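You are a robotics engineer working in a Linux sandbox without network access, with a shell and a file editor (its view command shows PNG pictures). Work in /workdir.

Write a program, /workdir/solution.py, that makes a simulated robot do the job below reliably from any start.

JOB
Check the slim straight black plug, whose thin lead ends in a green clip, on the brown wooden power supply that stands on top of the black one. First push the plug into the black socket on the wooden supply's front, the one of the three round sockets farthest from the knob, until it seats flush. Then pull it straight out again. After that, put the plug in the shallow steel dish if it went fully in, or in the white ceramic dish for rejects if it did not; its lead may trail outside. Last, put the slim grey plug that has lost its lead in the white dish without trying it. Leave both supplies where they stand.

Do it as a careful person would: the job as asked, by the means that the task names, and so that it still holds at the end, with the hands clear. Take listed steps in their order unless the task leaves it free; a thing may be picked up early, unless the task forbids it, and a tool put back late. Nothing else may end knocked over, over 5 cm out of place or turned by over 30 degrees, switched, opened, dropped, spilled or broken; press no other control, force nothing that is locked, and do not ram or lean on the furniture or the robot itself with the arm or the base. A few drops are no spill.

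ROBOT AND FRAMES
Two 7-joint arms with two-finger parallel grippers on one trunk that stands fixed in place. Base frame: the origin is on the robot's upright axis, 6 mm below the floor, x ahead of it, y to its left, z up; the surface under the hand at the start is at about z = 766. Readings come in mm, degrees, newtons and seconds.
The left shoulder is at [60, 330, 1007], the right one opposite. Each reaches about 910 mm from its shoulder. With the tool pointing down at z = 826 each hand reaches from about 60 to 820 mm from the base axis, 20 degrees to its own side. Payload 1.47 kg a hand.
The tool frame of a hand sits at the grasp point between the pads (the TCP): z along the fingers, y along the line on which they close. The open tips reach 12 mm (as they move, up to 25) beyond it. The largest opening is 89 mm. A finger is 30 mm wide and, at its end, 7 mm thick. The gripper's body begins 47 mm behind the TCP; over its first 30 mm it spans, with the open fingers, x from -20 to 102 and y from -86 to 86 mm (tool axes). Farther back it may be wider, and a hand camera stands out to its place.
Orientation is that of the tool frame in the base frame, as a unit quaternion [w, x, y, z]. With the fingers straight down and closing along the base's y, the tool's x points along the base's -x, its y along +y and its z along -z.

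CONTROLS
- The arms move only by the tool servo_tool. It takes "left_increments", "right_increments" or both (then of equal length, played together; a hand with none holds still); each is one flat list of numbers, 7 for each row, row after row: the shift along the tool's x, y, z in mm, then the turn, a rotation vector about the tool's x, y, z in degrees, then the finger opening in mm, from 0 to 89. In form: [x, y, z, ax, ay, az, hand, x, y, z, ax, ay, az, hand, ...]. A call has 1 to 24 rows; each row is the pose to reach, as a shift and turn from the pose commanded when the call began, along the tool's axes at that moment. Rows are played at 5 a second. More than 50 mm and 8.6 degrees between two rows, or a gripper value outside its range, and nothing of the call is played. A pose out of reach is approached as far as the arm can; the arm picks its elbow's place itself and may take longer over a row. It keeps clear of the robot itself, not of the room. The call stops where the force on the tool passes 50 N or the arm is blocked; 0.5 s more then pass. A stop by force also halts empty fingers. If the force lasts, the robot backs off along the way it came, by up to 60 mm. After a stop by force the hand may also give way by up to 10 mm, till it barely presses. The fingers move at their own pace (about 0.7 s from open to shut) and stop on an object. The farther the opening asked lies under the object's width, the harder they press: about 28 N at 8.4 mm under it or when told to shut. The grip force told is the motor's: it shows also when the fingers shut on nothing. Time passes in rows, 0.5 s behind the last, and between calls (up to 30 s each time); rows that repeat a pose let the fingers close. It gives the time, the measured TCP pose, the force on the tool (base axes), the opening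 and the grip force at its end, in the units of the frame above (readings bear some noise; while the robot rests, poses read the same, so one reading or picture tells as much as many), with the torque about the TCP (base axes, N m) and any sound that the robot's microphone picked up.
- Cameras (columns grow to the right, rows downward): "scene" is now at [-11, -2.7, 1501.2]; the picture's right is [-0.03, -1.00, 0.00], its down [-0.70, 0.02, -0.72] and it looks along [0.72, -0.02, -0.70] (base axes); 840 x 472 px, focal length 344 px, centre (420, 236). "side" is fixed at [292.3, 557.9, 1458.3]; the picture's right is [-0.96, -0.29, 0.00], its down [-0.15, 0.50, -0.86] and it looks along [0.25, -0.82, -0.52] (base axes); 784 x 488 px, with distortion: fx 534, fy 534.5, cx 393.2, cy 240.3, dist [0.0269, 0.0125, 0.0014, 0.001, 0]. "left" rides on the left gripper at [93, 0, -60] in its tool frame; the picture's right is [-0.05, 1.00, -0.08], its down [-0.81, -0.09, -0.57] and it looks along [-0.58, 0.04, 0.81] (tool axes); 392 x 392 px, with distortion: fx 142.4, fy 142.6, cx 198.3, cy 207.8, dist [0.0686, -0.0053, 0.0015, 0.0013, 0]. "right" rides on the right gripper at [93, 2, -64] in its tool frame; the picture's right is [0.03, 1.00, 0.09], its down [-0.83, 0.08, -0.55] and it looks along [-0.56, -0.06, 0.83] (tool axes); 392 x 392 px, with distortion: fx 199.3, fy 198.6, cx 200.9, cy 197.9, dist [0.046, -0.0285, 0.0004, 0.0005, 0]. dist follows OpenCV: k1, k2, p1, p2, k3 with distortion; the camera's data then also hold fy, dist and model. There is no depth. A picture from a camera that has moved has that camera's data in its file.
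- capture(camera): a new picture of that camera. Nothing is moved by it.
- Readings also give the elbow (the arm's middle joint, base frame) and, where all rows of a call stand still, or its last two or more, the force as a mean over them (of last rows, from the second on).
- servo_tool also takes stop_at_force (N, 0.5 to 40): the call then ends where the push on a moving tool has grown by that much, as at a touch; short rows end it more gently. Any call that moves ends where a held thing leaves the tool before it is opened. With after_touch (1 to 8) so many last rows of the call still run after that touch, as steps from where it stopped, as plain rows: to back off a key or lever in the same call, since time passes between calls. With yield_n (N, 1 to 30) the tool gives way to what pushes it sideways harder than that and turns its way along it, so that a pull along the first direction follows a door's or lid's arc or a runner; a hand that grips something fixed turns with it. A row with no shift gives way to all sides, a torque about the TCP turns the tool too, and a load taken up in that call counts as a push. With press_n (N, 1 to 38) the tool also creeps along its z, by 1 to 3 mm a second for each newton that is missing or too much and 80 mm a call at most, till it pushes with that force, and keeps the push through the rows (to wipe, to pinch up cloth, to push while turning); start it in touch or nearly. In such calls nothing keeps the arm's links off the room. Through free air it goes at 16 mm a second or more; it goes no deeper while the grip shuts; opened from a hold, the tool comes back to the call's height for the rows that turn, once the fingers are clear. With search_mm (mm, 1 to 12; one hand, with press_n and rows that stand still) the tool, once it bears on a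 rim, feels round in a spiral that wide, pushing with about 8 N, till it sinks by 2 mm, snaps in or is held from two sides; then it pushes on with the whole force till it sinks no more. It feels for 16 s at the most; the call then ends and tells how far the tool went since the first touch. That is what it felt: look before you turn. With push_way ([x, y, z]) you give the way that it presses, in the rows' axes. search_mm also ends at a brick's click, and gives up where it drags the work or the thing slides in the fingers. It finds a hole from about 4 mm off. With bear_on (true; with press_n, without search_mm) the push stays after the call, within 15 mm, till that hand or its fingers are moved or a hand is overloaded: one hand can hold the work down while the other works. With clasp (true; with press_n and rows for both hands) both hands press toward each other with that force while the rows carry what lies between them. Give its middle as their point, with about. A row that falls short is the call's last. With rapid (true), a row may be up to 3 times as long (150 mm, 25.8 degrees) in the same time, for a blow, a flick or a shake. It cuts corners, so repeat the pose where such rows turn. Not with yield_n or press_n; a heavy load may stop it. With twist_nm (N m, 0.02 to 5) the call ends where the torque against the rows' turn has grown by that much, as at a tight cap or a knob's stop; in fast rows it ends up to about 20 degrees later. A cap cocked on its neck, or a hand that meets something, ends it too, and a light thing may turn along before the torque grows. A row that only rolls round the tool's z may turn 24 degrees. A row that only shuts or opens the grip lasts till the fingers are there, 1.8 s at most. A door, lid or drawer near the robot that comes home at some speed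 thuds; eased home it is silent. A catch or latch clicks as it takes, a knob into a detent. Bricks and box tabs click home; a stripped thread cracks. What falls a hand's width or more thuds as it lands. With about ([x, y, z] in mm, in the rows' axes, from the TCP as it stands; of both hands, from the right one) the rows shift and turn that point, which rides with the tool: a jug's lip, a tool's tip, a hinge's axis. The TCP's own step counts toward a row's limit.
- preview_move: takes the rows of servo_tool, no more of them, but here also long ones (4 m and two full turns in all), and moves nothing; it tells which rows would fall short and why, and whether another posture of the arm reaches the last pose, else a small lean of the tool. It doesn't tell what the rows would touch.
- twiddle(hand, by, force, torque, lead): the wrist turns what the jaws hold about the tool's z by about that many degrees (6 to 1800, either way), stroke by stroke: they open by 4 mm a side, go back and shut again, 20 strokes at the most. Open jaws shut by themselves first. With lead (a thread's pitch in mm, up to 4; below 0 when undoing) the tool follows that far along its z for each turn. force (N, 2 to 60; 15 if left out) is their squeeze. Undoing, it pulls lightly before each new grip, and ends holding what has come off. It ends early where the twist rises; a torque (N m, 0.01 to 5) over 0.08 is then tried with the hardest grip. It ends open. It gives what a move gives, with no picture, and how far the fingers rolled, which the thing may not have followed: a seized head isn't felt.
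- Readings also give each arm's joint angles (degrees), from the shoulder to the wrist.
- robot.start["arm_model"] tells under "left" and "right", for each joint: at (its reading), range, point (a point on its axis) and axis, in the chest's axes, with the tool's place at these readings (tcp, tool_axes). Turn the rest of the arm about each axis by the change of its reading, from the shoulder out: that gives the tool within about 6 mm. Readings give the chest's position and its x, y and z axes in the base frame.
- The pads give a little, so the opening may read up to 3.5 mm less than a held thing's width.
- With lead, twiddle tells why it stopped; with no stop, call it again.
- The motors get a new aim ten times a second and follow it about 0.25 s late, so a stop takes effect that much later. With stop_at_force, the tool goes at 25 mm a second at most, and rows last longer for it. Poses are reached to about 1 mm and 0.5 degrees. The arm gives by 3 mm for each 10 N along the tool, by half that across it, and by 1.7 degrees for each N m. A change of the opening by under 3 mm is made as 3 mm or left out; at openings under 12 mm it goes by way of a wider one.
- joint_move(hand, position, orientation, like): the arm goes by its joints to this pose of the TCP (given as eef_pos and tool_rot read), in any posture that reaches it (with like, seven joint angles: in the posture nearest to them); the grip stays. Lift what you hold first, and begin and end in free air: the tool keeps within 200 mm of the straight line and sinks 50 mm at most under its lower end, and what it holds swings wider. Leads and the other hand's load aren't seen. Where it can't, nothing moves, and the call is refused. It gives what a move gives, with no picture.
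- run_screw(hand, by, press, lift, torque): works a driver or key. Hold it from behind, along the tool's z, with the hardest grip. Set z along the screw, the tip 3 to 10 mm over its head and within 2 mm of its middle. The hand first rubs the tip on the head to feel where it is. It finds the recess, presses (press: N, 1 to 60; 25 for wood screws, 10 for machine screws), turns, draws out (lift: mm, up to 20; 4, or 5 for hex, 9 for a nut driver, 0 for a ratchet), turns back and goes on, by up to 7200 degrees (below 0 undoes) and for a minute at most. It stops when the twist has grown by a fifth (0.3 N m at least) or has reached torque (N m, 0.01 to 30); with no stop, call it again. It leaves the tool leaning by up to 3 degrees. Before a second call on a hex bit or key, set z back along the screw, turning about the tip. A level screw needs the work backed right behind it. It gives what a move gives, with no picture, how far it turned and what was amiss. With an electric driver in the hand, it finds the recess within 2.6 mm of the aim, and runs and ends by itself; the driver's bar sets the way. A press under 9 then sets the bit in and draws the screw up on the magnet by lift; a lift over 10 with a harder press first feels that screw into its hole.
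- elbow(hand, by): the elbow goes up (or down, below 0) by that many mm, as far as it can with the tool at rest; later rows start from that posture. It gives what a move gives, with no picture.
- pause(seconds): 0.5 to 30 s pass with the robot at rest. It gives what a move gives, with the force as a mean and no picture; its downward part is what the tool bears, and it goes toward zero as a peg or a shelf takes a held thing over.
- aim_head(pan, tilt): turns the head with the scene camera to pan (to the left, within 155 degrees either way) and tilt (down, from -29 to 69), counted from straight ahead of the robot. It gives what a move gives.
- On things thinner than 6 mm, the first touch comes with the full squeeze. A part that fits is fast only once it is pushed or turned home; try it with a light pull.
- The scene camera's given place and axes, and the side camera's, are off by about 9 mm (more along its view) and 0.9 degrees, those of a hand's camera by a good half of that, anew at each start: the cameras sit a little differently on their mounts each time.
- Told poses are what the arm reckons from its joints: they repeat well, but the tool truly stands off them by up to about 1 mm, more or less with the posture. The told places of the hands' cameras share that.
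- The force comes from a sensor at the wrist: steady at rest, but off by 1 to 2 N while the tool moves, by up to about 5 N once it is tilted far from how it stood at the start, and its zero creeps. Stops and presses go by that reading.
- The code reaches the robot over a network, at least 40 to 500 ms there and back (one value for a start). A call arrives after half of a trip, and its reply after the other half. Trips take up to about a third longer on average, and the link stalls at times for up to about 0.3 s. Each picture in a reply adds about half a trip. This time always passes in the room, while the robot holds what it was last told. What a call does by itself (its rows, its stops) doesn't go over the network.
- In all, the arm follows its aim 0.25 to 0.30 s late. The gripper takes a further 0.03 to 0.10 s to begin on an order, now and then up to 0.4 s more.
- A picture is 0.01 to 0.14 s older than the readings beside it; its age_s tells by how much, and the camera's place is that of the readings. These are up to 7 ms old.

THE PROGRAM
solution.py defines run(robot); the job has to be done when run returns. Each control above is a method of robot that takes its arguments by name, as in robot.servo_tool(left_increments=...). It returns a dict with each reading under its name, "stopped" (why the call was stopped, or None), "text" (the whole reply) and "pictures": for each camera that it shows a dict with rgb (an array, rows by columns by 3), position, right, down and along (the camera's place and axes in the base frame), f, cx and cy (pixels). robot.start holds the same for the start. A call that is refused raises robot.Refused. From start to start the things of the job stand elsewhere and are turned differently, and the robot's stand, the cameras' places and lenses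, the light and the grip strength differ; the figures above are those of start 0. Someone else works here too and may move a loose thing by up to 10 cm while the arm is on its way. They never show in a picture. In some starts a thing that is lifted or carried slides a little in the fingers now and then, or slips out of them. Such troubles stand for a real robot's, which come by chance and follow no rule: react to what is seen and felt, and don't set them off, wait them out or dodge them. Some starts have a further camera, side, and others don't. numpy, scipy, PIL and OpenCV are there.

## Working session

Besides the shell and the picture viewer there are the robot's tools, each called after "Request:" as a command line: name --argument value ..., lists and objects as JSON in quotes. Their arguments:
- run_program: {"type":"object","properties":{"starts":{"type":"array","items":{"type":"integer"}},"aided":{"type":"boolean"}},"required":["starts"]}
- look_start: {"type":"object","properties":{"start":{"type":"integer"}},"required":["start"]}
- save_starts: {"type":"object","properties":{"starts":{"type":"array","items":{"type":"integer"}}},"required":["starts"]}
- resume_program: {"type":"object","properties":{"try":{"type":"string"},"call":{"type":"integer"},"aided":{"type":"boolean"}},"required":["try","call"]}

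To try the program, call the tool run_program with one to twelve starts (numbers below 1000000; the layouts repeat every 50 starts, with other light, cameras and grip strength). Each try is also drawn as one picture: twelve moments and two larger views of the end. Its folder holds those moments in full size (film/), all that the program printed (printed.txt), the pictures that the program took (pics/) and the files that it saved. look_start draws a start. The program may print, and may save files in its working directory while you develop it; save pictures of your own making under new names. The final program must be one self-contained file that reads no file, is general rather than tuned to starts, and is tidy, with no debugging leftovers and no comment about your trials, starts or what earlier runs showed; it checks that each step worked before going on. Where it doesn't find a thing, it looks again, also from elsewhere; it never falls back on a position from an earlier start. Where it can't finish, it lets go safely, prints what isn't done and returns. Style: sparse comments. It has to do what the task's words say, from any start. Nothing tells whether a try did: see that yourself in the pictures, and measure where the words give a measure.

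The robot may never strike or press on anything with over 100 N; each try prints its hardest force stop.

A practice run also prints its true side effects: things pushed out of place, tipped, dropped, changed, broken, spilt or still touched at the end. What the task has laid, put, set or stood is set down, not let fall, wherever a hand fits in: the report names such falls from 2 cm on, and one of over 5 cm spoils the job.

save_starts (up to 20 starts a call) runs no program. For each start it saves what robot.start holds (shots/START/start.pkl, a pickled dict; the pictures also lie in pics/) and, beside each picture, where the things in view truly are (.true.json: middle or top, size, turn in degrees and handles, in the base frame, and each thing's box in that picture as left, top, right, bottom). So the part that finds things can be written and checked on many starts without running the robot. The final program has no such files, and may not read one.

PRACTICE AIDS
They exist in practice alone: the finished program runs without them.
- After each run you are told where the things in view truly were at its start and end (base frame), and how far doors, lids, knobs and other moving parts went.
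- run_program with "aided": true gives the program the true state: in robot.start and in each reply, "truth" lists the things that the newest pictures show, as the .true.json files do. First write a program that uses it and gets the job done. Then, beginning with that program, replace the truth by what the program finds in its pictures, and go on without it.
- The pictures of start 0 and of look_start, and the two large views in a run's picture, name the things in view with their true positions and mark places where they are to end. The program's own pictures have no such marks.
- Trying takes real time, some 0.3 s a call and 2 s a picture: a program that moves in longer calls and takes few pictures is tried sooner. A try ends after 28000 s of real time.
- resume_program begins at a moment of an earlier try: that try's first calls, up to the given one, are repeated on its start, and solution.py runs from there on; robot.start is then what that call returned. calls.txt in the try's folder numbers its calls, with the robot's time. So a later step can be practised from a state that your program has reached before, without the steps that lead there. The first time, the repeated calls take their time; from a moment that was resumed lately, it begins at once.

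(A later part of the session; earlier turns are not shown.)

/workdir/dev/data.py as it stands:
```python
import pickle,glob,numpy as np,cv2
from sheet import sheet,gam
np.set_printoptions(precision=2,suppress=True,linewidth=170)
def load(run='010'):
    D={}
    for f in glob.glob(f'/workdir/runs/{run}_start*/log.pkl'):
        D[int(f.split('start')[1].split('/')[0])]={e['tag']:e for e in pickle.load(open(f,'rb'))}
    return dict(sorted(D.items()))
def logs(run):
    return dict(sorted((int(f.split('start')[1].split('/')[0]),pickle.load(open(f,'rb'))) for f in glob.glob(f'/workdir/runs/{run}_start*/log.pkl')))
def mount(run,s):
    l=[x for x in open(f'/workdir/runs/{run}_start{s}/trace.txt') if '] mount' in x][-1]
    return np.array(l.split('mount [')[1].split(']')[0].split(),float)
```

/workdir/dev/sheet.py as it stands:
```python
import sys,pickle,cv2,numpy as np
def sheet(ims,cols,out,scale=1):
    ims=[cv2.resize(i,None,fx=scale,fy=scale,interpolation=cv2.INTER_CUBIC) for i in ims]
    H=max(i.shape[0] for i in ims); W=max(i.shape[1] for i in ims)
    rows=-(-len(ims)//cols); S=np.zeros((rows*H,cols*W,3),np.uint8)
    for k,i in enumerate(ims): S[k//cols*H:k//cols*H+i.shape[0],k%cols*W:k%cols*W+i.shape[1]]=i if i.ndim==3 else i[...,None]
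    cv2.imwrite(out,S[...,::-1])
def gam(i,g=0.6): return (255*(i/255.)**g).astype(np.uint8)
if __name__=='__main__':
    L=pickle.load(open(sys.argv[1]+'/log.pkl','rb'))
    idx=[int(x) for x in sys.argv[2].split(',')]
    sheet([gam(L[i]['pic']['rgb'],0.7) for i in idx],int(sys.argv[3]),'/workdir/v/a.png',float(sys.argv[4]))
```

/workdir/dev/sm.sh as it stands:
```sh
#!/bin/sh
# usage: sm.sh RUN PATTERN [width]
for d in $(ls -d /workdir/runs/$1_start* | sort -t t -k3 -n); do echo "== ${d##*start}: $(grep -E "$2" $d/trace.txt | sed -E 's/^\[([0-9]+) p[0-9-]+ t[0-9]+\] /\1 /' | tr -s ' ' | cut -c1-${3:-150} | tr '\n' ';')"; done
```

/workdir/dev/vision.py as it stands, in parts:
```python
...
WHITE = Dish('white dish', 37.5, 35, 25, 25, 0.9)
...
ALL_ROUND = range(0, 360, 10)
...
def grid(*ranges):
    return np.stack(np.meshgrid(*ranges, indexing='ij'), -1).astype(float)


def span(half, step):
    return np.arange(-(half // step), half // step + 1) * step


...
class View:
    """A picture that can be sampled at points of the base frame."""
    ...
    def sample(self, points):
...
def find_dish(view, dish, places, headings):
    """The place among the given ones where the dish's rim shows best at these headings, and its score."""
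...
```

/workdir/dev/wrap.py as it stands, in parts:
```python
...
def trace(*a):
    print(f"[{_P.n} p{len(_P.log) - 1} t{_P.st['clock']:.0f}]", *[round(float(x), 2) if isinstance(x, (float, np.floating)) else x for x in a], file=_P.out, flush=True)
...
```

Request:
run_program --starts '[54,57,61,62,63,64,65,66,67,68,69]' --aided true

```text
start 54: the program ran to its end; ended at 325 s after 165 calls; force stops 0; side effects: none; picture: runs/022_start54/film.png
truly, at the start (base frame, mm): straight black plug middle [467.0, -64.0, 769.0], turned -5.0 degrees; wooden power supply middle [793.0, -138.0, 938.0], turned -95.0 degrees; steel parts dish middle [359.0, -205.0, 774.0], turned 111.0 degrees; straight grey plug middle [421.0, 33.0, 768.0], turned -102.0 degrees; white solvent dish middle [342.0, 102.0, 782.0], turned 7.0 degrees
truly, at the end (base frame, mm): straight black plug middle [358.0, -205.0, 773.0], turned 6.0 degrees; wooden power supply middle [796.0, -139.0, 938.0], turned -96.0 degrees; steel parts dish middle [359.0, -205.0, 774.0], turned 111.0 degrees; straight grey plug middle [342.0, 103.0, 773.0], turned -173.0 degrees; white solvent dish middle [342.0, 102.0, 782.0], turned 7.0 degrees; flux tub middle [575.0, -7.0, 781.0], turned -107.0 degrees; thin green-clip lead middle [430.0, -202.0, 769.0]; test pin lead middle [589.0, 156.0, 766.0]; yellow test pin middle [559.0, 257.0, 768.0], turned 144.0 degrees; lead junction block middle [666.0, 88.0, 770.0], turned 107.0 degrees; black supply lead middle [672.0, 2.0, 769.0]; red supply lead middle [673.0, -21.0, 769.0]; iron temperature wheel middle [612.0, -175.0, 783.0], turned to 25.0 degrees (shut -125.0, open 125.0); usb test socket middle [574.0, 282.0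, 768.0], turned 168.0 degrees; black crocodile clip middle [607.0, 248.0, 769.0], turned -151.0 degrees; wooden supply switch middle [701.0, -170.0, 953.0], turned to -12.0 degrees (shut -12.0, open 12.0)
truly, parts that move: wooden supply switch turns from -12 (shut) to 12 (open) degrees: -12 at the start, -12 to -12 on the way, -12 at the end; wooden supply knob turns from -135 (shut) to 135 (open) degrees: -135 at the start, -135 to -135 on the way, -135 at the end; voltage knob turns from -135 (shut) to 135 (open) degrees: -135 at the start, -135 to -135 on the way, -135 at the end; iron temperature wheel turns from -125 (shut) to 125 (open) degrees: 25 at the start, 25 to 25 on the way, 25 at the end; dc supply switch turns from -12 (shut) to 12 (open) degrees: -12 at the start, -12 to -12 on the way, -12 at the end; tweezer leaf turns from 0 (shut) to 3 (open) degrees: 3.2 at the start, 3.2 to 3.2 on the way, 3.2 at the end; nipper handle turns from 0 (shut) to 30 (open) degrees: 29.8 at the start, 29.8 to 29.8 on the way, 29.8 at the end
The black plug went fully in.
Setback: the grey plug is no longer where it was
Done.

start 57: the program ran to its end; ended at 224 s after 141 calls; force stops 0; side effects: none; picture: runs/022_start57/film.png
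truly, at the start (base frame, mm): straight black plug middle [561.0, -79.0, 774.0], turned -4.0 degrees; wooden power supply middle [887.0, -148.0, 943.0], turned -94.0 degrees; steel parts dish middle [373.0, -99.0, 779.0], turned -167.0 degrees; straight grey plug middle [511.0, 1.0, 773.0], turned -100.0 degrees; white solvent dish middle [396.0, 9.0, 787.0], turned -106.0 degrees
truly, at the end (base frame, mm): straight black plug middle [371.0, -100.0, 778.0], turned 8.0 degrees; wooden power supply middle [888.0, -148.0, 943.0], turned -94.0 degrees; steel parts dish middle [373.0, -99.0, 779.0], turned -167.0 degrees; straight grey plug middle [398.0, 12.0, 777.0], turned 0.0 degrees; white solvent dish middle [396.0, 9.0, 787.0], turned -106.0 degrees; thin green-clip lead middle [482.0, -155.0, 774.0]; green test clip middle [454.0, -282.0, 774.0], turned -146.0 degrees; flux tub middle [692.0, -32.0, 786.0], turned -137.0 degrees; iron temperature wheel middle [707.0, -187.0, 788.0], turned to 25.0 degrees (shut -125.0, open 125.0); test pin lead middle [679.0, 143.0, 771.0]; wooden supply switch middle [794.0, -181.0, 958.0], turned to -12.0 degrees (shut -12.0, open 12.0); wooden supply knob middle [791.0, -183.0, 930.0], turned to -135.0 degrees (shut -135.0, open 135.0); red supply lead middle [766.0, -33.0, 774.0]; black supply lead middle [764.0, -10.0, 773.0]; soldering iron middle [767.0, -193.0, 781.0], turned -4.0 degrees; lead junction block middle [757.0, 76.0, 775.0], turned 108.0 degrees
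truly, parts that move: wooden supply switch turns from -12 (shut) to 12 (open) degrees: -12 at the start, -12 to -12 on the way, -12 at the end; wooden supply knob turns from -135 (shut) to 135 (open) degrees: -135 at the start, -135 to -135 on the way, -135 at the end; iron temperature wheel turns from -125 (shut) to 125 (open) degrees: 25 at the start, 25 to 25 on the way, 25 at the end; voltage knob turns from -135 (shut) to 135 (open) degrees: -135 at the start, -135 to -135 on the way, -135 at the end; dc supply switch turns from -12 (shut) to 12 (open) degrees: -12 at the start, -12 to -12 on the way, -12 at the end; nipper handle turns from 0 (shut) to 30 (open) degrees: 29.8 at the start, 29.8 to 29.8 on the way, 29.8 at the end
The black plug went fully in.
Done.

start 61: the program ran to its end; ended at 249 s after 160 calls; force stops 0; side effects: none; picture: runs/022_start61/film.png
truly, at the start (base frame, mm): straight black plug middle [473.0, 13.0, 763.0], turned 5.0 degrees; wooden power supply middle [810.0, -4.0, 932.0], turned -88.0 degrees; steel parts dish middle [405.0, -173.0, 768.0], turned -34.0 degrees; straight grey plug middle [405.0, 107.0, 763.0], turned -89.0 degrees; white solvent dish middle [285.0, 188.0, 776.0], turned 113.0 degrees; thin green-clip lead middle [379.0, -131.0, 760.0]
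truly, at the end (base frame, mm): straight black plug middle [405.0, -173.0, 768.0], turned 4.0 degrees; wooden power supply middle [810.0, -4.0, 932.0], turned -88.0 degrees; steel parts dish middle [405.0, -173.0, 768.0], turned -34.0 degrees; straight grey plug middle [286.0, 191.0, 767.0], turned 19.0 degrees; white solvent dish middle [285.0, 188.0, 776.0], turned 113.0 degrees; flux tub middle [537.0, -22.0, 775.0], turned -99.0 degrees; test pin lead middle [555.0, 252.0, 761.0]; green test clip middle [366.0, -146.0, 764.0], turned -139.0 degrees; yellow test pin middle [507.0, 346.0, 763.0], turned 154.0 degrees; usb test socket middle [517.0, 373.0, 763.0], turned 178.0 degrees; black crocodile clip middle [556.0, 345.0, 763.0], turned -141.0 degrees; thin green-clip lead middle [441.0, -182.0, 764.0]; lead junction block middle [642.0, 198.0, 765.0], turned 117.0 degrees; black supply lead middle [662.0, 114.0, 763.0]; usb test lead middle [614.0, 326.0, 769.0]; red supply lead middle [668.0, 91.0, 764.0]
truly, parts that move: wooden supply switch turns from -12 (shut) to 12 (open) degrees: -12 at the start, -12 to -12 on the way, -12 at the end; wooden supply knob turns from -135 (shut) to 135 (open) degrees: -135 at the start, -135 to -135 on the way, -135 at the end; voltage knob turns from -135 (shut) to 135 (open) degrees: -135 at the start, -135 to -135 on the way, -135 at the end; iron temperature wheel turns from -125 (shut) to 125 (open) degrees: 25 at the start, 25 to 25 on the way, 25 at the end; dc supply switch turns from -12 (shut) to 12 (open) degrees: -12 at the start, -12 to -12 on the way, -12 at the end; nipper handle turns from 0 (shut) to 30 (open) degrees: 29.8 at the start, 29.8 to 29.8 on the way, 29.8 at the end; tweezer leaf turns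 from 0 (shut) to 3 (open) degrees: 3.2 at the start, 3.2 to 3.2 on the way, 3.2 at the end
The black plug went fully in.
Done.

start 62: the program ran to its end; ended at 375 s after 234 calls; force stops 0; side effects: none; picture: runs/022_start62/film.png
truly, at the start (base frame, mm): straight black plug middle [566.0, -36.0, 765.0], turned 1.0 degrees; wooden power supply middle [897.0, -75.0, 934.0], turned -89.0 degrees; steel parts dish middle [369.0, 126.0, 770.0], turned 60.0 degrees; straight grey plug middle [495.0, 39.0, 765.0], turned -73.0 degrees; white solvent dish middle [593.0, 56.0, 778.0], turned 171.0 degrees
truly, at the end (base frame, mm): straight black plug middle [371.0, 125.0, 770.0], turned 3.0 degrees; wooden power supply middle [898.0, -75.0, 934.0], turned -89.0 degrees; steel parts dish middle [369.0, 126.0, 770.0], turned 60.0 degrees; straight grey plug middle [594.0, 58.0, 768.0], turned 0.0 degrees; white solvent dish middle [592.0, 56.0, 778.0], turned 171.0 degrees; wooden supply switch middle [807.0, -117.0, 949.0], turned to -12.0 degrees (shut -12.0, open 12.0); flux tub middle [718.0, 24.0, 777.0], turned -101.0 degrees; wooden supply knob middle [805.0, -119.0, 921.0], turned to -135.0 degrees (shut -135.0, open 135.0); thin green-clip lead middle [459.0, -54.0, 765.0]; red supply lead middle [766.0, 28.0, 766.0]; black supply lead middle [762.0, 51.0, 765.0]; voltage knob middle [806.0, -101.0, 811.0], turned to -135.0 degrees (shut -135.0, open 135.0); angled black plug middle [803.0, -38.0, 774.0], turned -89.0 degrees; angled red plug middle [804.0, -68.0, 774.0], turned -89.0 degrees; lead junction block middle [748.0, 136.0, 766.0], turned 113.0 degrees; soldering iron middle [782.0, -131.0, 773.0], turned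 2.0 degrees
truly, parts that move: wooden supply switch turns from -12 (shut) to 12 (open) degrees: -12 at the start, -12 to -12 on the way, -12 at the end; wooden supply knob turns from -135 (shut) to 135 (open) degrees: -135 at the start, -135 to -135 on the way, -135 at the end; voltage knob turns from -135 (shut) to 135 (open) degrees: -135 at the start, -135 to -135 on the way, -135 at the end; iron temperature wheel turns from -125 (shut) to 125 (open) degrees: 25 at the start, 25 to 25 on the way, 25 at the end; dc supply switch turns from -12 (shut) to 12 (open) degrees: -12 at the start, -12 to -12 on the way, -12 at the end; nipper handle turns from 0 (shut) to 30 (open) degrees: 29.8 at the start, 29.8 to 29.8 on the way, 29.8 at the end; tweezer leaf turns from 0 (shut) to 3 (open) degrees: 3.2 at the start, 3.2 to 3.2 on the way, 3.2 at the end
The black plug went fully in.
Setback: the white dish is no longer where it was
Done.

start 63: the program ran to its end; ended at 212 s after 140 calls; force stops 0; side effects: none; picture: runs/022_start63/film.png
truly, at the start (base frame, mm): straight black plug middle [498.0, -69.0, 772.0], turned 0.0 degrees; wooden power supply middle [831.0, -116.0, 941.0], turned -93.0 degrees; steel parts dish middle [342.0, -37.0, 777.0], turned -116.0 degrees; straight grey plug middle [433.0, 28.0, 771.0], turned -81.0 degrees; white solvent dish middle [448.0, 116.0, 784.0], turned 169.0 degrees; thin green-clip lead middle [416.0, -214.0, 768.0]
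truly, at the end (base frame, mm): straight black plug middle [342.0, -38.0, 776.0], turned 13.0 degrees; wooden power supply middle [832.0, -116.0, 941.0], turned -93.0 degrees; steel parts dish middle [342.0, -37.0, 777.0], turned -116.0 degrees; straight grey plug middle [451.0, 118.0, 775.0], turned -1.0 degrees; white solvent dish middle [448.0, 116.0, 784.0], turned 169.0 degrees; thin green-clip lead middle [451.0, -126.0, 772.0]; test pin lead middle [602.0, 161.0, 769.0]; flux tub middle [638.0, -51.0, 784.0], turned -95.0 degrees; yellow test pin middle [563.0, 259.0, 771.0], turned 149.0 degrees; lead junction block middle [684.0, 99.0, 773.0], turned 112.0 degrees; black supply lead middle [696.0, 14.0, 771.0]; red supply lead middle [699.0, -9.0, 772.0]; black crocodile clip middle [611.0, 254.0, 771.0], turned -146.0 degrees; usb test socket middle [576.0, 285.0, 771.0], turned 173.0 degrees; usb test lead middle [667.0, 230.0, 778.0]; wooden supply switch middle [738.0, -152.0, 956.0], turned to -12.0 degrees (shut -12.0, open 12.0)
truly, parts that move: wooden supply switch turns from -12 (shut) to 12 (open) degrees: -12 at the start, -12 to -12 on the way, -12 at the end; wooden supply knob turns from -135 (shut) to 135 (open) degrees: -135 at the start, -135 to -135 on the way, -135 at the end; iron temperature wheel turns from -125 (shut) to 125 (open) degrees: 25 at the start, 25 to 25 on the way, 25 at the end; voltage knob turns from -135 (shut) to 135 (open) degrees: -135 at the start, -135 to -135 on the way, -135 at the end; dc supply switch turns from -12 (shut) to 12 (open) degrees: -12 at the start, -12 to -12 on the way, -12 at the end; nipper handle turns from 0 (shut) to 30 (open) degrees: 29.8 at the start, 29.8 to 29.8 on the way, 29.8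 at the end; tweezer leaf turns from 0 (shut) to 3 (open) degrees: 3.2 at the start, 3.2 to 3.2 on the way, 3.2 at the end
The black plug went fully in.
Done.

start 64: the program ran to its end; ended at 222 s after 155 calls; force stops 0; side effects: none; picture: runs/022_start64/film.png
truly, at the start (base frame, mm): straight black plug middle [474.0, -17.0, 755.0], turned 0.0 degrees; wooden power supply middle [807.0, -64.0, 924.0], turned -93.0 degrees; steel parts dish middle [285.0, -63.0, 760.0], turned 37.0 degrees; straight grey plug middle [404.0, 76.0, 754.0], turned -88.0 degrees; white solvent dish middle [365.0, 147.0, 768.0], turned -96.0 degrees
truly, at the end (base frame, mm): straight black plug middle [284.0, -65.0, 759.0], turned 20.0 degrees; wooden power supply middle [808.0, -64.0, 924.0], turned -93.0 degrees; steel parts dish middle [285.0, -63.0, 760.0], turned 37.0 degrees; straight grey plug middle [363.0, 149.0, 759.0], turned 3.0 degrees; white solvent dish middle [365.0, 147.0, 768.0], turned -96.0 degrees; thin green-clip lead middle [408.0, -100.0, 755.0]; flux tub middle [544.0, -39.0, 767.0], turned -51.0 degrees; test pin lead middle [577.0, 213.0, 752.0]; yellow test pin middle [537.0, 311.0, 754.0], turned 149.0 degrees; lead junction block middle [659.0, 151.0, 756.0], turned 112.0 degrees; green test clip middle [387.0, -220.0, 755.0], turned -143.0 degrees; black supply lead middle [672.0, 66.0, 755.0]; red supply lead middle [675.0, 43.0, 755.0]; usb test socket middle [550.0, 337.0, 754.0], turned 173.0 degrees; black crocodile clip middle [586.0, 306.0, 755.0], turned -146.0 degrees; usb test lead middle [642.0, 282.0, 761.0]
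truly, parts that move: wooden supply knob turns from -135 (shut) to 135 (open) degrees: -135 at the start, -135 to -135 on the way, -135 at the end; voltage knob turns from -135 (shut) to 135 (open) degrees: -135 at the start, -135 to -135 on the way, -135 at the end; wooden supply switch turns from -12 (shut) to 12 (open) degrees: -12 at the start, -12 to -12 on the way, -12 at the end; iron temperature wheel turns from -125 (shut) to 125 (open) degrees: 25 at the start, 25 to 25 on the way, 25 at the end; dc supply switch turns from -12 (shut) to 12 (open) degrees: -12 at the start, -12 to -12 on the way, -12 at the end; nipper handle turns from 0 (shut) to 30 (open) degrees: 29.8 at the start, 29.8 to 29.8 on the way, 29.8 at the end; tweezer leaf turns from 0 (shut) to 3 (open) degrees: 3.2 at the start, 3.2 to 3.2 on the way, 3.2 at the end; multimeter dial turns from -150 (shut) to 150 (open) degrees: -60 at the start, -60 to -60 on the way, -60 at the end
The black plug went fully in.
Done.

start 65: the program ran to its end; ended at 252 s after 140 calls; force stops 0; side effects: none; picture: runs/022_start65/film.png
truly, at the start (base frame, mm): straight black plug middle [536.0, -33.0, 763.0], turned 3.0 degrees; wooden power supply middle [872.0, -62.0, 933.0], turned -90.0 degrees; steel parts dish middle [451.0, -169.0, 769.0], turned -29.0 degrees; straight grey plug middle [462.0, 46.0, 763.0], turned -107.0 degrees; white solvent dish middle [329.0, -50.0, 776.0], turned -25.0 degrees; thin green-clip lead middle [475.0, -195.0, 760.0]
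truly, at the end (base frame, mm): straight black plug middle [450.0, -170.0, 768.0], turned 5.0 degrees; wooden power supply middle [872.0, -62.0, 933.0], turned -90.0 degrees; steel parts dish middle [451.0, -169.0, 769.0], turned -29.0 degrees; straight grey plug middle [330.0, -46.0, 767.0], turned 10.0 degrees; white solvent dish middle [330.0, -50.0, 776.0], turned -25.0 degrees; green test clip middle [466.0, -246.0, 764.0], turned -129.0 degrees; thin green-clip lead middle [532.0, -208.0, 767.0]; flux tub middle [604.0, -2.0, 775.0], turned -47.0 degrees; transistor heat sink middle [390.0, -453.0, 762.0], turned -33.0 degrees; wooden supply switch middle [781.0, -103.0, 948.0], turned to -12.0 degrees (shut -12.0, open 12.0); wooden supply knob middle [779.0, -105.0, 920.0], turned to -135.0 degrees (shut -135.0, open 135.0)
truly, parts that move: wooden supply switch turns from -12 (shut) to 12 (open) degrees: -12 at the start, -12 to -12 on the way, -12 at the end; wooden supply knob turns from -135 (shut) to 135 (open) degrees: -135 at the start, -135 to -135 on the way, -135 at the end; voltage knob turns from -135 (shut) to 135 (open) degrees: -135 at the start, -135 to -135 on the way, -135 at the end; iron temperature wheel turns from -125 (shut) to 125 (open) degrees: 25 at the start, 25 to 25 on the way, 25 at the end; dc supply switch turns from -12 (shut) to 12 (open) degrees: -12 at the start, -12 to -12 on the way, -12 at the end; nipper handle turns from 0 (shut) to 30 (open) degrees: 29.8 at the start, 29.8 to 29.8 on the way, 29.8 at the end; tweezer leaf turns from 0 (shut) to 3 (open) degrees: 3.2 at the start, 3.2 to 3.2 on the way, 3.2 at the end
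The black plug went fully in.
Done.

start 66: the program ran to its end; ended at 216 s after 132 calls; force stops 0; side effects: none; picture: runs/022_start66/film.png
truly, at the start (base frame, mm): straight black plug middle [564.0, -72.0, 774.0], turned -2.0 degrees; wooden power supply middle [896.0, -129.0, 944.0], turned -95.0 degrees; steel parts dish middle [423.0, -72.0, 780.0], turned 152.0 degrees; straight grey plug middle [503.0, 22.0, 774.0], turned -85.0 degrees; white solvent dish middle [384.0, 115.0, 787.0], turned 86.0 degrees
truly, at the end (base frame, mm): straight black plug middle [421.0, -72.0, 779.0], turned 4.0 degrees; wooden power supply middle [896.0, -129.0, 944.0], turned -95.0 degrees; steel parts dish middle [423.0, -72.0, 780.0], turned 152.0 degrees; straight grey plug middle [382.0, 118.0, 778.0], turned 0.0 degrees; white solvent dish middle [384.0, 115.0, 787.0], turned 86.0 degrees; thin green-clip lead middle [520.0, -142.0, 775.0]; flux tub middle [629.0, -107.0, 786.0], turned -64.0 degrees; test pin lead middle [674.0, 155.0, 772.0]; yellow test pin middle [638.0, 254.0, 774.0], turned 147.0 degrees; green test clip middle [469.0, -272.0, 775.0], turned -144.0 degrees; usb test socket middle [651.0, 280.0, 774.0], turned 171.0 degrees; black crocodile clip middle [686.0, 248.0, 774.0], turned -148.0 degrees; lead junction block middle [754.0, 91.0, 776.0], turned 110.0 degrees; black supply lead middle [764.0, 6.0, 774.0]; red supply lead middle [767.0, -18.0, 775.0]; iron temperature wheel middle [714.0, -174.0, 788.0], turned to 25.0 degrees (shut -125.0, open 125.0)
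truly, parts that move: wooden supply switch turns from -12 (shut) to 12 (open) degrees: -12 at the start, -12 to -12 on the way, -12 at the end; wooden supply knob turns from -135 (shut) to 135 (open) degrees: -135 at the start, -135 to -135 on the way, -135 at the end; iron temperature wheel turns from -125 (shut) to 125 (open) degrees: 25 at the start, 25 to 25 on the way, 25 at the end; voltage knob turns from -135 (shut) to 135 (open) degrees: -135 at the start, -135 to -135 on the way, -135 at the end; dc supply switch turns from -12 (shut) to 12 (open) degrees: -12 at the start, -12 to -12 on the way, -12 at the end; nipper handle turns from 0 (shut) to 30 (open) degrees: 29.8 at the start, 29.8 to 29.8 on the way, 29.8 at the end
The black plug went fully in.
Done.

start 67: the program ran to its end; ended at 245 s after 146 calls; force stops 0; side effects: none; picture: runs/022_start67/film.png
truly, at the start (base frame, mm): straight black plug middle [547.0, -80.0, 767.0], turned -1.0 degrees; wooden power supply middle [877.0, -129.0, 936.0], turned -91.0 degrees; steel parts dish middle [453.0, -124.0, 772.0], turned -27.0 degrees; straight grey plug middle [496.0, 5.0, 766.0], turned -87.0 degrees; white solvent dish middle [383.0, 31.0, 779.0], turned 111.0 degrees
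truly, at the end (base frame, mm): straight black plug middle [449.0, -125.0, 771.0], turned 8.0 degrees; wooden power supply middle [877.0, -129.0, 936.0], turned -91.0 degrees; steel parts dish middle [453.0, -124.0, 772.0], turned -27.0 degrees; straight grey plug middle [381.0, 33.0, 770.0], turned 0.0 degrees; white solvent dish middle [383.0, 31.0, 779.0], turned 111.0 degrees; thin green-clip lead middle [526.0, -174.0, 767.0]; green test clip middle [453.0, -288.0, 767.0], turned -143.0 degrees; flux tub middle [672.0, -58.0, 779.0], turned -80.0 degrees; test pin lead middle [652.0, 149.0, 764.0]; iron temperature wheel middle [699.0, -179.0, 781.0], turned to 25.0 degrees (shut -125.0, open 125.0); black supply lead middle [745.0, 2.0, 766.0]; red supply lead middle [748.0, -22.0, 767.0]; yellow test pin middle [614.0, 247.0, 766.0], turned 148.0 degrees; wooden supply switch middle [785.0, -168.0, 951.0], turned to -12.0 degrees (shut -12.0, open 12.0); wooden supply knob middle [783.0, -170.0, 923.0], turned to -135.0 degrees (shut -135.0, open 135.0); lead junction block middle [734.0, 87.0, 768.0], turned 111.0 degrees
truly, parts that move: wooden supply switch turns from -12 (shut) to 12 (open) degrees: -12 at the start, -12 to -12 on the way, -12 at the end; wooden supply knob turns from -135 (shut) to 135 (open) degrees: -135 at the start, -135 to -135 on the way, -135 at the end; iron temperature wheel turns from -125 (shut) to 125 (open) degrees: 25 at the start, 25 to 25 on the way, 25 at the end; voltage knob turns from -135 (shut) to 135 (open) degrees: -135 at the start, -135 to -135 on the way, -135 at the end; dc supply switch turns from -12 (shut) to 12 (open) degrees: -12 at the start, -12 to -12 on the way, -12 at the end; nipper handle turns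 from 0 (shut) to 30 (open) degrees: 29.8 at the start, 29.8 to 29.8 on the way, 29.8 at the end; tweezer leaf turns from 0 (shut) to 3 (open) degrees: 3.2 at the start, 3.2 to 3.2 on the way, 3.2 at the end
The black plug went fully in.
Done.

start 68: the program ran to its end; ended at 234 s after 147 calls; force stops 0; side effects: none; picture: runs/022_start68/film.png
truly, at the start (base frame, mm): straight black plug middle [479.0, 0.0, 755.0], turned 2.0 degrees; wooden power supply middle [811.0, -31.0, 924.0], turned -88.0 degrees; steel parts dish middle [449.0, -198.0, 760.0], turned -78.0 degrees; straight grey plug middle [426.0, 78.0, 755.0], turned -79.0 degrees; white solvent dish middle [294.0, 13.0, 768.0], turned 163.0 degrees; thin green-clip lead middle [403.0, -149.0, 752.0]; green test clip middle [320.0, -291.0, 756.0], turned -88.0 degrees
truly, at the end (base frame, mm): straight black plug middle [450.0, -198.0, 759.0], turned 3.0 degrees; wooden power supply middle [812.0, -32.0, 924.0], turned -88.0 degrees; steel parts dish middle [450.0, -198.0, 760.0], turned -78.0 degrees; straight grey plug middle [292.0, 13.0, 759.0], turned 17.0 degrees; white solvent dish middle [294.0, 13.0, 768.0], turned 163.0 degrees; green test clip middle [389.0, -206.0, 756.0], turned -129.0 degrees; thin green-clip lead middle [472.0, -204.0, 756.0]; iron temperature wheel middle [636.0, -91.0, 769.0], turned to 25.0 degrees (shut -125.0, open 125.0); flux tub middle [640.0, 8.0, 767.0], turned -137.0 degrees; wooden supply switch middle [722.0, -75.0, 939.0], turned to -12.0 degrees (shut -12.0, open 12.0); wooden supply knob middle [720.0, -78.0, 911.0], turned to -135.0 degrees (shut -135.0, open 135.0); soldering iron middle [696.0, -90.0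, 763.0], turned 3.0 degrees; red supply lead middle [677.0, 69.0, 756.0]; voltage knob middle [720.0, -59.0, 802.0], turned to -135.0 degrees (shut -135.0, open 135.0); test pin lead middle [572.0, 235.0, 753.0]; black supply lead middle [673.0, 92.0, 755.0]
truly, parts that move: wooden supply switch turns from -12 (shut) to 12 (open) degrees: -12 at the start, -12 to -12 on the way, -12 at the end; wooden supply knob turns from -135 (shut) to 135 (open) degrees: -135 at the start, -135 to -135 on the way, -135 at the end; iron temperature wheel turns from -125 (shut) to 125 (open) degrees: 25 at the start, 25 to 25 on the way, 25 at the end; voltage knob turns from -135 (shut) to 135 (open) degrees: -135 at the start, -135 to -135 on the way, -135 at the end; dc supply switch turns from -12 (shut) to 12 (open) degrees: -12 at the start, -12 to -12 on the way, -12 at the end; tweezer leaf turns from 0 (shut) to 3 (open) degrees: 3.2 at the start, 3.2 to 3.2 on the way, 3.2 at the end; nipper handle turns from 0 (shut) to 30 (open) degrees: 29.8 at the start, 29.8 to 29.8 on the way, 29.8 at the end
The black plug went fully in.
Done.

start 69: the program ran to its end; ended at 214 s after 144 calls; force stops 0; side effects: none; picture: runs/022_start69/film.png
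truly, at the start (base frame, mm): straight black plug middle [535.0, -150.0, 769.0], turned -7.0 degrees; wooden power supply middle [861.0, -235.0, 939.0], turned -100.0 degrees; steel parts dish middle [417.0, -398.0, 775.0], turned 174.0 degrees; straight grey plug middle [493.0, -61.0, 769.0], turned -109.0 degrees; white solvent dish middle [423.0, -38.0, 782.0], turned 77.0 degrees
truly, at the end (base frame, mm): straight black plug middle [413.0, -399.0, 774.0], turned 8.0 degrees; wooden power supply middle [861.0, -235.0, 939.0], turned -100.0 degrees; steel parts dish middle [417.0, -398.0, 775.0], turned 174.0 degrees; straight grey plug middle [420.0, -37.0, 773.0], turned 0.0 degrees; white solvent dish middle [421.0, -38.0, 782.0], turned 77.0 degrees; green test clip middle [421.0, -337.0, 770.0], turned -145.0 degrees; flux tub middle [666.0, -144.0, 781.0], turned -64.0 degrees; iron temperature wheel middle [676.0, -265.0, 783.0], turned to 25.0 degrees (shut -125.0, open 125.0); thin green-clip lead middle [477.0, -395.0, 772.0]; test pin lead middle [663.0, 67.0, 767.0]; wooden supply switch middle [764.0, -259.0, 954.0], turned to -12.0 degrees (shut -12.0, open 12.0); wooden supply knob middle [762.0, -261.0, 926.0], turned to -135.0 degrees (shut -135.0, open 135.0); red supply lead middle [741.0, -113.0, 770.0]; black supply lead middle [741.0, -90.0, 769.0]; lead junction block middle [738.0, -4.0, 771.0], turned 105.0 degrees; soldering iron middle [736.0, -273.0, 777.0], turned -6.0 degrees
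truly, parts that move: wooden supply switch turns from -12 (shut) to 12 (open) degrees: -12 at the start, -12 to -12 on the way, -12 at the end; wooden supply knob turns from -135 (shut) to 135 (open) degrees: -135 at the start, -135 to -135 on the way, -135 at the end; voltage knob turns from -135 (shut) to 135 (open) degrees: -135 at the start, -135 to -135 on the way, -135 at the end; iron temperature wheel turns from -125 (shut) to 125 (open) degrees: 25 at the start, 25 to 25 on the way, 25 at the end; dc supply switch turns from -12 (shut) to 12 (open) degrees: -12 at the start, -12 to -12 on the way, -12 at the end; tweezer leaf turns from 0 (shut) to 3 (open) degrees: 3.2 at the start, 3.2 to 3.2 on the way, 3.2 at the end; nipper handle turns from 0 (shut) to 30 (open) degrees: 29.8 at the start, 29.8 to 29.8 on the way, 29.8 at the end
The black plug went fully in.
Done.
```

```bash
cd /workdir; cat > dev/ins.py <<'EOF'
import sys,glob,re,numpy as np
num=lambda s:[float(x) for x in re.findall(r'-?\d+\.?\d*(?:e[-+]\d+)?',s)]
for f in sorted(glob.glob(f'/workdir/runs/{sys.argv[1]}_start*/trace.txt'),key=lambda f:int(f.split('start')[1].split('/')[0])):
    L=[l.split('] ',1)[1].strip() for l in open(f) if '] ' in l]
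    P=[num(l) for l in L if l.startswith('poke')]; F=[num(l) for l in L if l.startswith('feed')]
    s=f.split('start')[1].split('/')[0]
    if not P: print(s,'none'); continue
    last={tuple(p[:3]):p[3:6] for p in P}
    F=np.array(F) if F else np.zeros((1,11))
    print(s,'panel',[v[0] for k,v in last.items() if k[1]==8],'pokes',len(last)-1,'hole',P[-1][3:6],'push',-F[:,4].min(),'pull',F[:,4].max(),'depth',F[:,1].max(),'side %.1f'%np.hypot(F[:,5],F[:,6]).max(),'gap',F[:,10].max(),[w for w in ('snap','pop','NOT SEATED') if any(w in l for l in L)])
EOF
python dev/ins.py 022; grep -E "poke|TRUTH|refit|front|mount|touch|over dish|locate white" runs/022_start62/trace.txt | sed -E 's/^\[([0-9]+)[^]]*\] /\1 /' | tr -s ' ' | cut -c1-120 | awk '!/poke/ || NR%2'
```

```text
54 panel [0.61] pokes 1 hole [10.24, -0.46, -0.14] push 25.0 pull 18.6 depth 16.52 side 6.2 gap 7.1 ['snap', 'pop']
57 panel [0.8] pokes 2 hole [10.14, -0.01, -0.43] push 12.2 pull 5.1 depth 11.75 side 4.5 gap 7.2 ['snap', 'pop']
61 panel [1.34] pokes 6 hole [11.02, -2.22, 1.81] push 13.5 pull 10.5 depth 12.68 side 5.4 gap 7.2 ['snap', 'pop']
62 panel [1.89] pokes 16 hole [11.36, 0.62, 1.79] push 17.8 pull 9.4 depth 13.41 side 5.4 gap 7.2 ['snap', 'pop']
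63 panel [1.29] pokes 1 hole [10.52, 0.42, 0.1] push 17.5 pull 7.0 depth 12.43 side 5.6 gap 7.2 ['snap', 'pop']
64 panel [1.04] pokes 3 hole [10.46, -1.19, 1.52] push 22.3 pull 14.5 depth 12.96 side 5.9 gap 7.1 ['snap', 'pop']
65 panel [2.97] pokes 1 hole [12.3, -0.54, -0.23] push 16.9 pull 10.0 depth 14.16 side 5.9 gap 7.2 ['snap', 'pop']
66 panel [0.65] pokes 1 hole [10.16, -0.46, -0.19] push 12.5 pull 5.2 depth 11.36 side 3.9 gap 7.2 ['snap', 'pop']
67 panel [0.22] pokes 2 hole [9.69, -1.04, 0.98] push 25.2 pull 14.4 depth 12.49 side 6.1 gap 7.3 ['snap', 'pop']
68 panel [1.69] pokes 3 hole [11.45, 0.06, 0.29] push 14.1 pull 11.3 depth 12.82 side 6.5 gap 7.3 ['snap', 'pop']
69 panel [0.25] pokes 1 hole [9.25, -1.23, -0.03] push 23.6 pull 13.8 depth 11.88 side 5.3 gap 7.3 ['snap', 'pop']
10 mount [-9.7 -2.2 8.2] 0.37
12 front [810.91 -37.01 915.58 0.82] 0.65
33 touch [ 0.03 -0.33 1.89]
35 TRUTH gripped black [567.0, -36.0, 765.0] 2.0 90 in tool [-5.11 -0.23 32.7 ] fresh supply [897.0, -75.0, 934.0] -89.0
48 TRUTH carried black [764.0, -37.0, 915.0] -87.0 91 in tool [-4.65 -0.01 31.66] fresh supply [897.0, -75.0, 934.0] -89
48 refit [811.38 -35.37 914.62 0.82] 0.64
50 poke [-7, 8, 0] [1.89 7.7 0.14] [-4.2 0.2 0.5]
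55 poke [-1.11 0. 0. ] [2.8 0.55 0.74] [-3.8 0.4 0.6]
61 poke [-1.11 -0.75 0. ] [ 2.76 -0.75 0.61] [-4.1 0.3 0.9]
65 poke [-1.11 0.5 -1. ] [ 2.22 1.5 -0.01] [-4.1 -0.1 1. ]
71 poke [-1.11 -0.25 -1. ] [ 2.13 -0.8 -0.39] [-4.2 0.1 0.3]
76 poke [-1.11 1. -1.5 ] [ 2.1 1.34 -1.72] [-3.9 0.4 -0.8]
82 poke [-1.11 -1.75 1.75] [ 2.29 -0.83 2.23] [-3.5 0.8 -0.8]
86 poke [-1.11 -2.25 1. ] [ 2.07 -1.32 0.78] [-3.8 0.7 -0.9]
90 poke [-1.11 0. -1.75] [ 2.15 0.48 -2.19] [-3.9 0. -1. ]
96 poke [-1.11 -2.5 2.25] [ 2.19 -1.82 1.78] [-4. 0.5 -1. ]
100 poke [-1.11 -2.25 -0.5 ] [ 2.15 -1.91 -0.48] [-3.5 0.2 -0.7]
104 poke [-1.11 3. -1.25] [ 2.36 3.43 -0.73] [-4. 0.6 -0.1]
110 poke [-1.11 2.5 -2.5 ] [ 2.21 3.17 -2.41] [-3.6 0.6 -1. ]
114 poke [-1.11 -1. -1.75] [ 2.53 -1.62 -2.13] [-3.8 0.9 -1.1]
119 poke [-1.11 -3. 1.25] [ 2.29 -2.53 0.04] [-3.8 0.6 -1. ]
125 poke [-1.11 1.75 -3. ] [ 2.45 2.7 -2.3 ] [-3.5 0.2 -0.9]
129 poke [-1.11 1. 2. ] [9.23 0.33 1.58] [-1. 1.2 -1.5]
139 TRUTH pushed black [801.0, -34.0, 916.0] -89.0 90 in tool [-5.63 0.01 31.11] fresh supply [898.0, -75.0, 934.0] -89.
161 over dish [-1. 0.5 0. ] 1.07
162 TRUTH over black [371.0, 125.0, 791.0] 2.0 82 in tool [-4.96 0.24 31.47] fresh supply [898.0, -75.0, 934.0] -89.0
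182 touch [ 0.01 -0.38 1.32]
184 TRUTH gripped grey [495.0, 38.0, 765.0] -74.0 90 in tool [ 1.88 -0.4 20.9 ] fresh supply [898.0, -75.0, 934.0] -89.0
187 locate white dish [256.5 74.5 759.58] 0.37
191 locate white dish [277. 25. 759.58] 0.3
201 locate white dish [593.38 56.13 759.58] 1.02
204 over dish [-1. 3. 0.] 0.38
207 locate white dish [593.38 56.13 759.58] 1.01
210 over dish [-1.5 2.5 0. ] 0.4
211 TRUTH over grey [593.0, 58.0, 809.0] 0.0 90 in tool [ 1.5 0.1 19.2] fresh supply [898.0, -75.0, 934.0] -89.0
218 locate white dish [593.38 56.13 759.58] 0.98
231 locate white dish [593.88 56.63 759.58] 1.0
```

```bash
cd /workdir; grep -E "spot" runs/022_start62/trace.txt | cut -c1-180; dev/sm.sh 022 "^\[2[0-9] .*spot" 95 | sed 's/spot //g; s/\.0//g'; cd dev; python - <<'EOF'
from data import *
l=logs('022')[62]
ims=[e['pic']['rgb'] for e in l if e['n'] in (17,201,204)]
sheet(ims,3,'../v/a.png',1)
EOF
```

```text
[23 p8 t46] spot steel dish ([373.0, 128.0], 0.96) ([290.0, -61.0], 0.5) ([290.0, -172.0], 0.5)
[23 p8 t46] spot white dish ([290.0, 39.0], 0.53) ([638.0, -214.0], 0.49) ([306.0, -90.0], 0.48)
[23 p8 t46] spot grey plug ([514.0, 46.0], 0.88) ([515.0, 49.0], 0.83) ([403.0, -302.0], 0.77) ([481.0, 36.0], 0.74)
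[23 p8 t46] spot black plug ([568.0, -15.0], 0.79) ([570.0, -11.0], 0.76) ([404.0, -336.0], 0.64) ([513.0, 45.0], 0.61)
[189 p25 t312] spot white dish ([250.0, 45.0], 0.42)
[199 p30 t324] spot white dish ([594.0, 52.0], 0.96) ([291.0, 38.0], 0.54) ([638.0, -214.0], 0.5) ([307.0, -94.0], 0.47)
== 54: 23 steel dish ([360, -205], 19) ([360, -206], 18) ([582, 163], 0.43);23 white dish ([343, 101], 19) ([652, -321], 0.65) ([652, -294], 0.61);23 grey plug ([436, 29], 0.91) ([435, 28], 0.8) ([469, -45], 0.76) ([468, -4;23 black plug ([468, -44], 0.91) ([469, -44], 0.81) ([270, -346], 0.64) ([269.;
== 57: 23 steel dish ([370, -100], 18) ([372, -100], 0.74) ([633, -260], 0.54);23 white dish ([394, 8], 1.1) ([393, 6], 1.1) ([281, -181], 0.5);23 grey plug ([525, -3], 0.9) ([523, -3], 0.83) ([369, -333], 0.76) ([492, 3;23 black plug ([561, -60], 0.79) ([559, -59], 0.72) ([368, -338], 0.61) ([509.;
== 61: 23 steel dish ([406, -172], 19) ([576, -128], 0.67) ([600, -388], 0.48);23 white dish ([576, 154], 0.6) ([562, -138], 0.53) ([627, -413], 0.41);23 grey plug ([421, 110], 0.88) ([386, 110], 0.78) ([326, -263], 0.75) ([327;23 black plug ([471, 37], 0.79) ([473, 17], 0.66) ([327, -297], 0.6) ([326, ;
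== 62: 23 steel dish ([373, 128], 0.96) ([290, -61], 0.5) ([290, -172], 0.5);23 white dish ([290, 39], 0.53) ([638, -214], 0.49) ([306, -90], 0.48);23 grey plug ([514, 46], 0.88) ([515, 49], 0.83) ([403, -302], 0.77) ([481, ;23 black plug ([568, -15], 0.79) ([570, -11], 0.76) ([404, -336], 0.64) ([513.;
== 63: 23 steel dish ([343, -36], 1.1) ([345, -36], 17) ([592, -242], 0.53);23 white dish ([450, 116], 19) ([657, -170], 0.69) ([649, -122], 0.58);23 grey plug ([450, 31], 0.94) ([453, 32], 0.85) ([416, 26], 0.81) ([327, -3;23 black plug ([498, -48], 0.89) ([501, -46], 0.79) ([327, -364], 0.64) ([453.;
== 64: 23 steel dish ([286, -64], 19) ([287, -66], 17) ([566, -198], 0.56);23 white dish ([366, 144], 1.1) ([553, 23], 0.55) ([559, -194], 0.49);23 grey plug ([420, 75], 0.9) ([421, 73], 0.75) ([303, -283], 0.73) ([473, 3;23 black plug ([473, 3], 0.87) ([474, 2], 0.78) ([474, -40], 0.66) ([513, -4;
== 65: 23 steel dish ([450, -168], 19) ([450, -168], 18) ([628, -73], 0.47);23 white dish ([328, -50], 18) ([328, -48], 15) ([280, -148], 0.49);23 grey plug ([477, 44], 0.94) ([477, 44], 0.83) ([444, 54], 0.81) ([378, -3;23 black plug ([535, -11], 0.85) ([535, -9], 0.74) ([477, 44], 0.64) ([378, ;
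== 66: 23 steel dish ([422, -72], 18) ([422, -72], 1) ([642, -244], 0.55);23 white dish ([382, 116], 12) ([288, -88], 0.58) ([288, -188], 0.55);23 grey plug ([518, 25], 0.92) ([484, 24], 0.83) ([564, -47], 0.73) ([563, -;23 black plug ([564, -50], 0.88) ([563, -48], 0.79) ([382, -364], 0.65) ([518.;
== 67: 23 steel dish ([452, -126], 19) ([453, -124], 0.72) ([631, -254], 0.53);23 white dish ([382, 30], 1.1) ([616, -31], 0.55) ([612, -256], 0.5);23 grey plug ([510, 5], 0.9) ([510, 4], 0.85) ([545, -60], 0.77) ([370, -383;23 black plug ([546, -60], 0.83) ([545, -59], 0.76) ([576, -388], 0.63) ([575.;
== 68: 23 steel dish ([450, -198], 1.1) ([450, -200], 0.7) ([578, -145], 0.56);23 white dish ([296, 14], 1.1) ([638, -80], 0.66) ([235, -492], 0.56);23 grey plug ([443, 82], 0.89) ([478, 23], 0.73) ([479, 22], 0.73) ([320, -2;23 black plug ([478, 23], 0.86) ([479, 25], 0.78) ([480, -20], 0.67) ([535, ;
== 69: 23 steel dish ([415, -400], 19) ([662, 230], 0.6) ([428, -30], 0.55);23 white dish ([422, -38], 1.1) ([422, -40], 1.1) ([596, -243], 0.54);23 grey plug ([507, -67], 0.92) ([507, -68], 0.89) ([475, -56], 0.82) ([334,;23 black plug ([536, -130], 0.78) ([536, -130], 0.73) ([535, -129], 0.68) ([50;
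```

View /workdir/v/a.png

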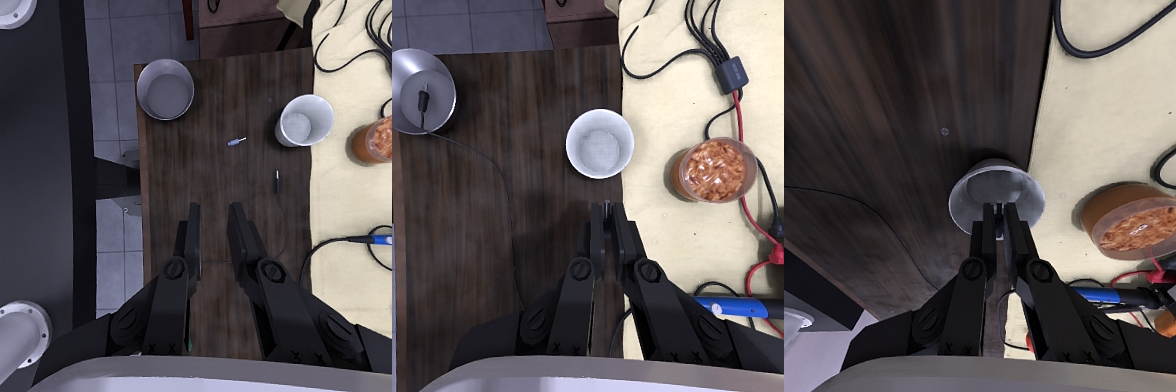

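```bash
cd /workdir/dev; cat > t8.py <<'EOF'
from data import *; from vision import *
ims=[]
for s in (61,62):
    l=logs('022')[s]; m=mount('022',s)
    e=[e for e in l if 'sweep' in e['tag'] or 'listcomp' in e['tag']][0]
    v=View(e['pic'],e['R'][1]@m); c=np.array(l[-1]['T']['white solvent dish']['centre'])-[0,0,17.5]
    print(s,c,m,find_dish(v,WHITE,c+grid(span(6,3),span(6,3),[0]).reshape(-1,3),ALL_ROUND), find_dish(v,WHITE,np.array([440,50,c[2]])+grid(span(220,3),span(220,3),[0]).reshape(-1,3),ALL_ROUND))
    a=np.uint8(v.sample(c+35*Z+grid(span(60,.4),span(60,.4),[0])[:,:,0])).copy()
    for r in (17.5,33.5,41.5): cv2.circle(a,(150,150),int(r/.4),(255,0,0),1)
    ims.append(a)
sheet(ims,2,'../v/a.png',1)
EOF
python t8.py
```

```text
61 [285.  188.  758.5] [-2.4 -4.1 -3.2] (array([285.5, 189.5, 758.5]), np.float64(0.5190878708156834)) (array([576. , 153.5, 758.5]), np.float64(0.5981557553153763))
62 [592.   56.  760.5] [-9.7 -2.2  8.2] (array([594.5,  56.5, 760.5]), np.float64(0.3526296484927141)) (array([290. ,  38.5, 760.5]), np.float64(0.5355405279852179))
```

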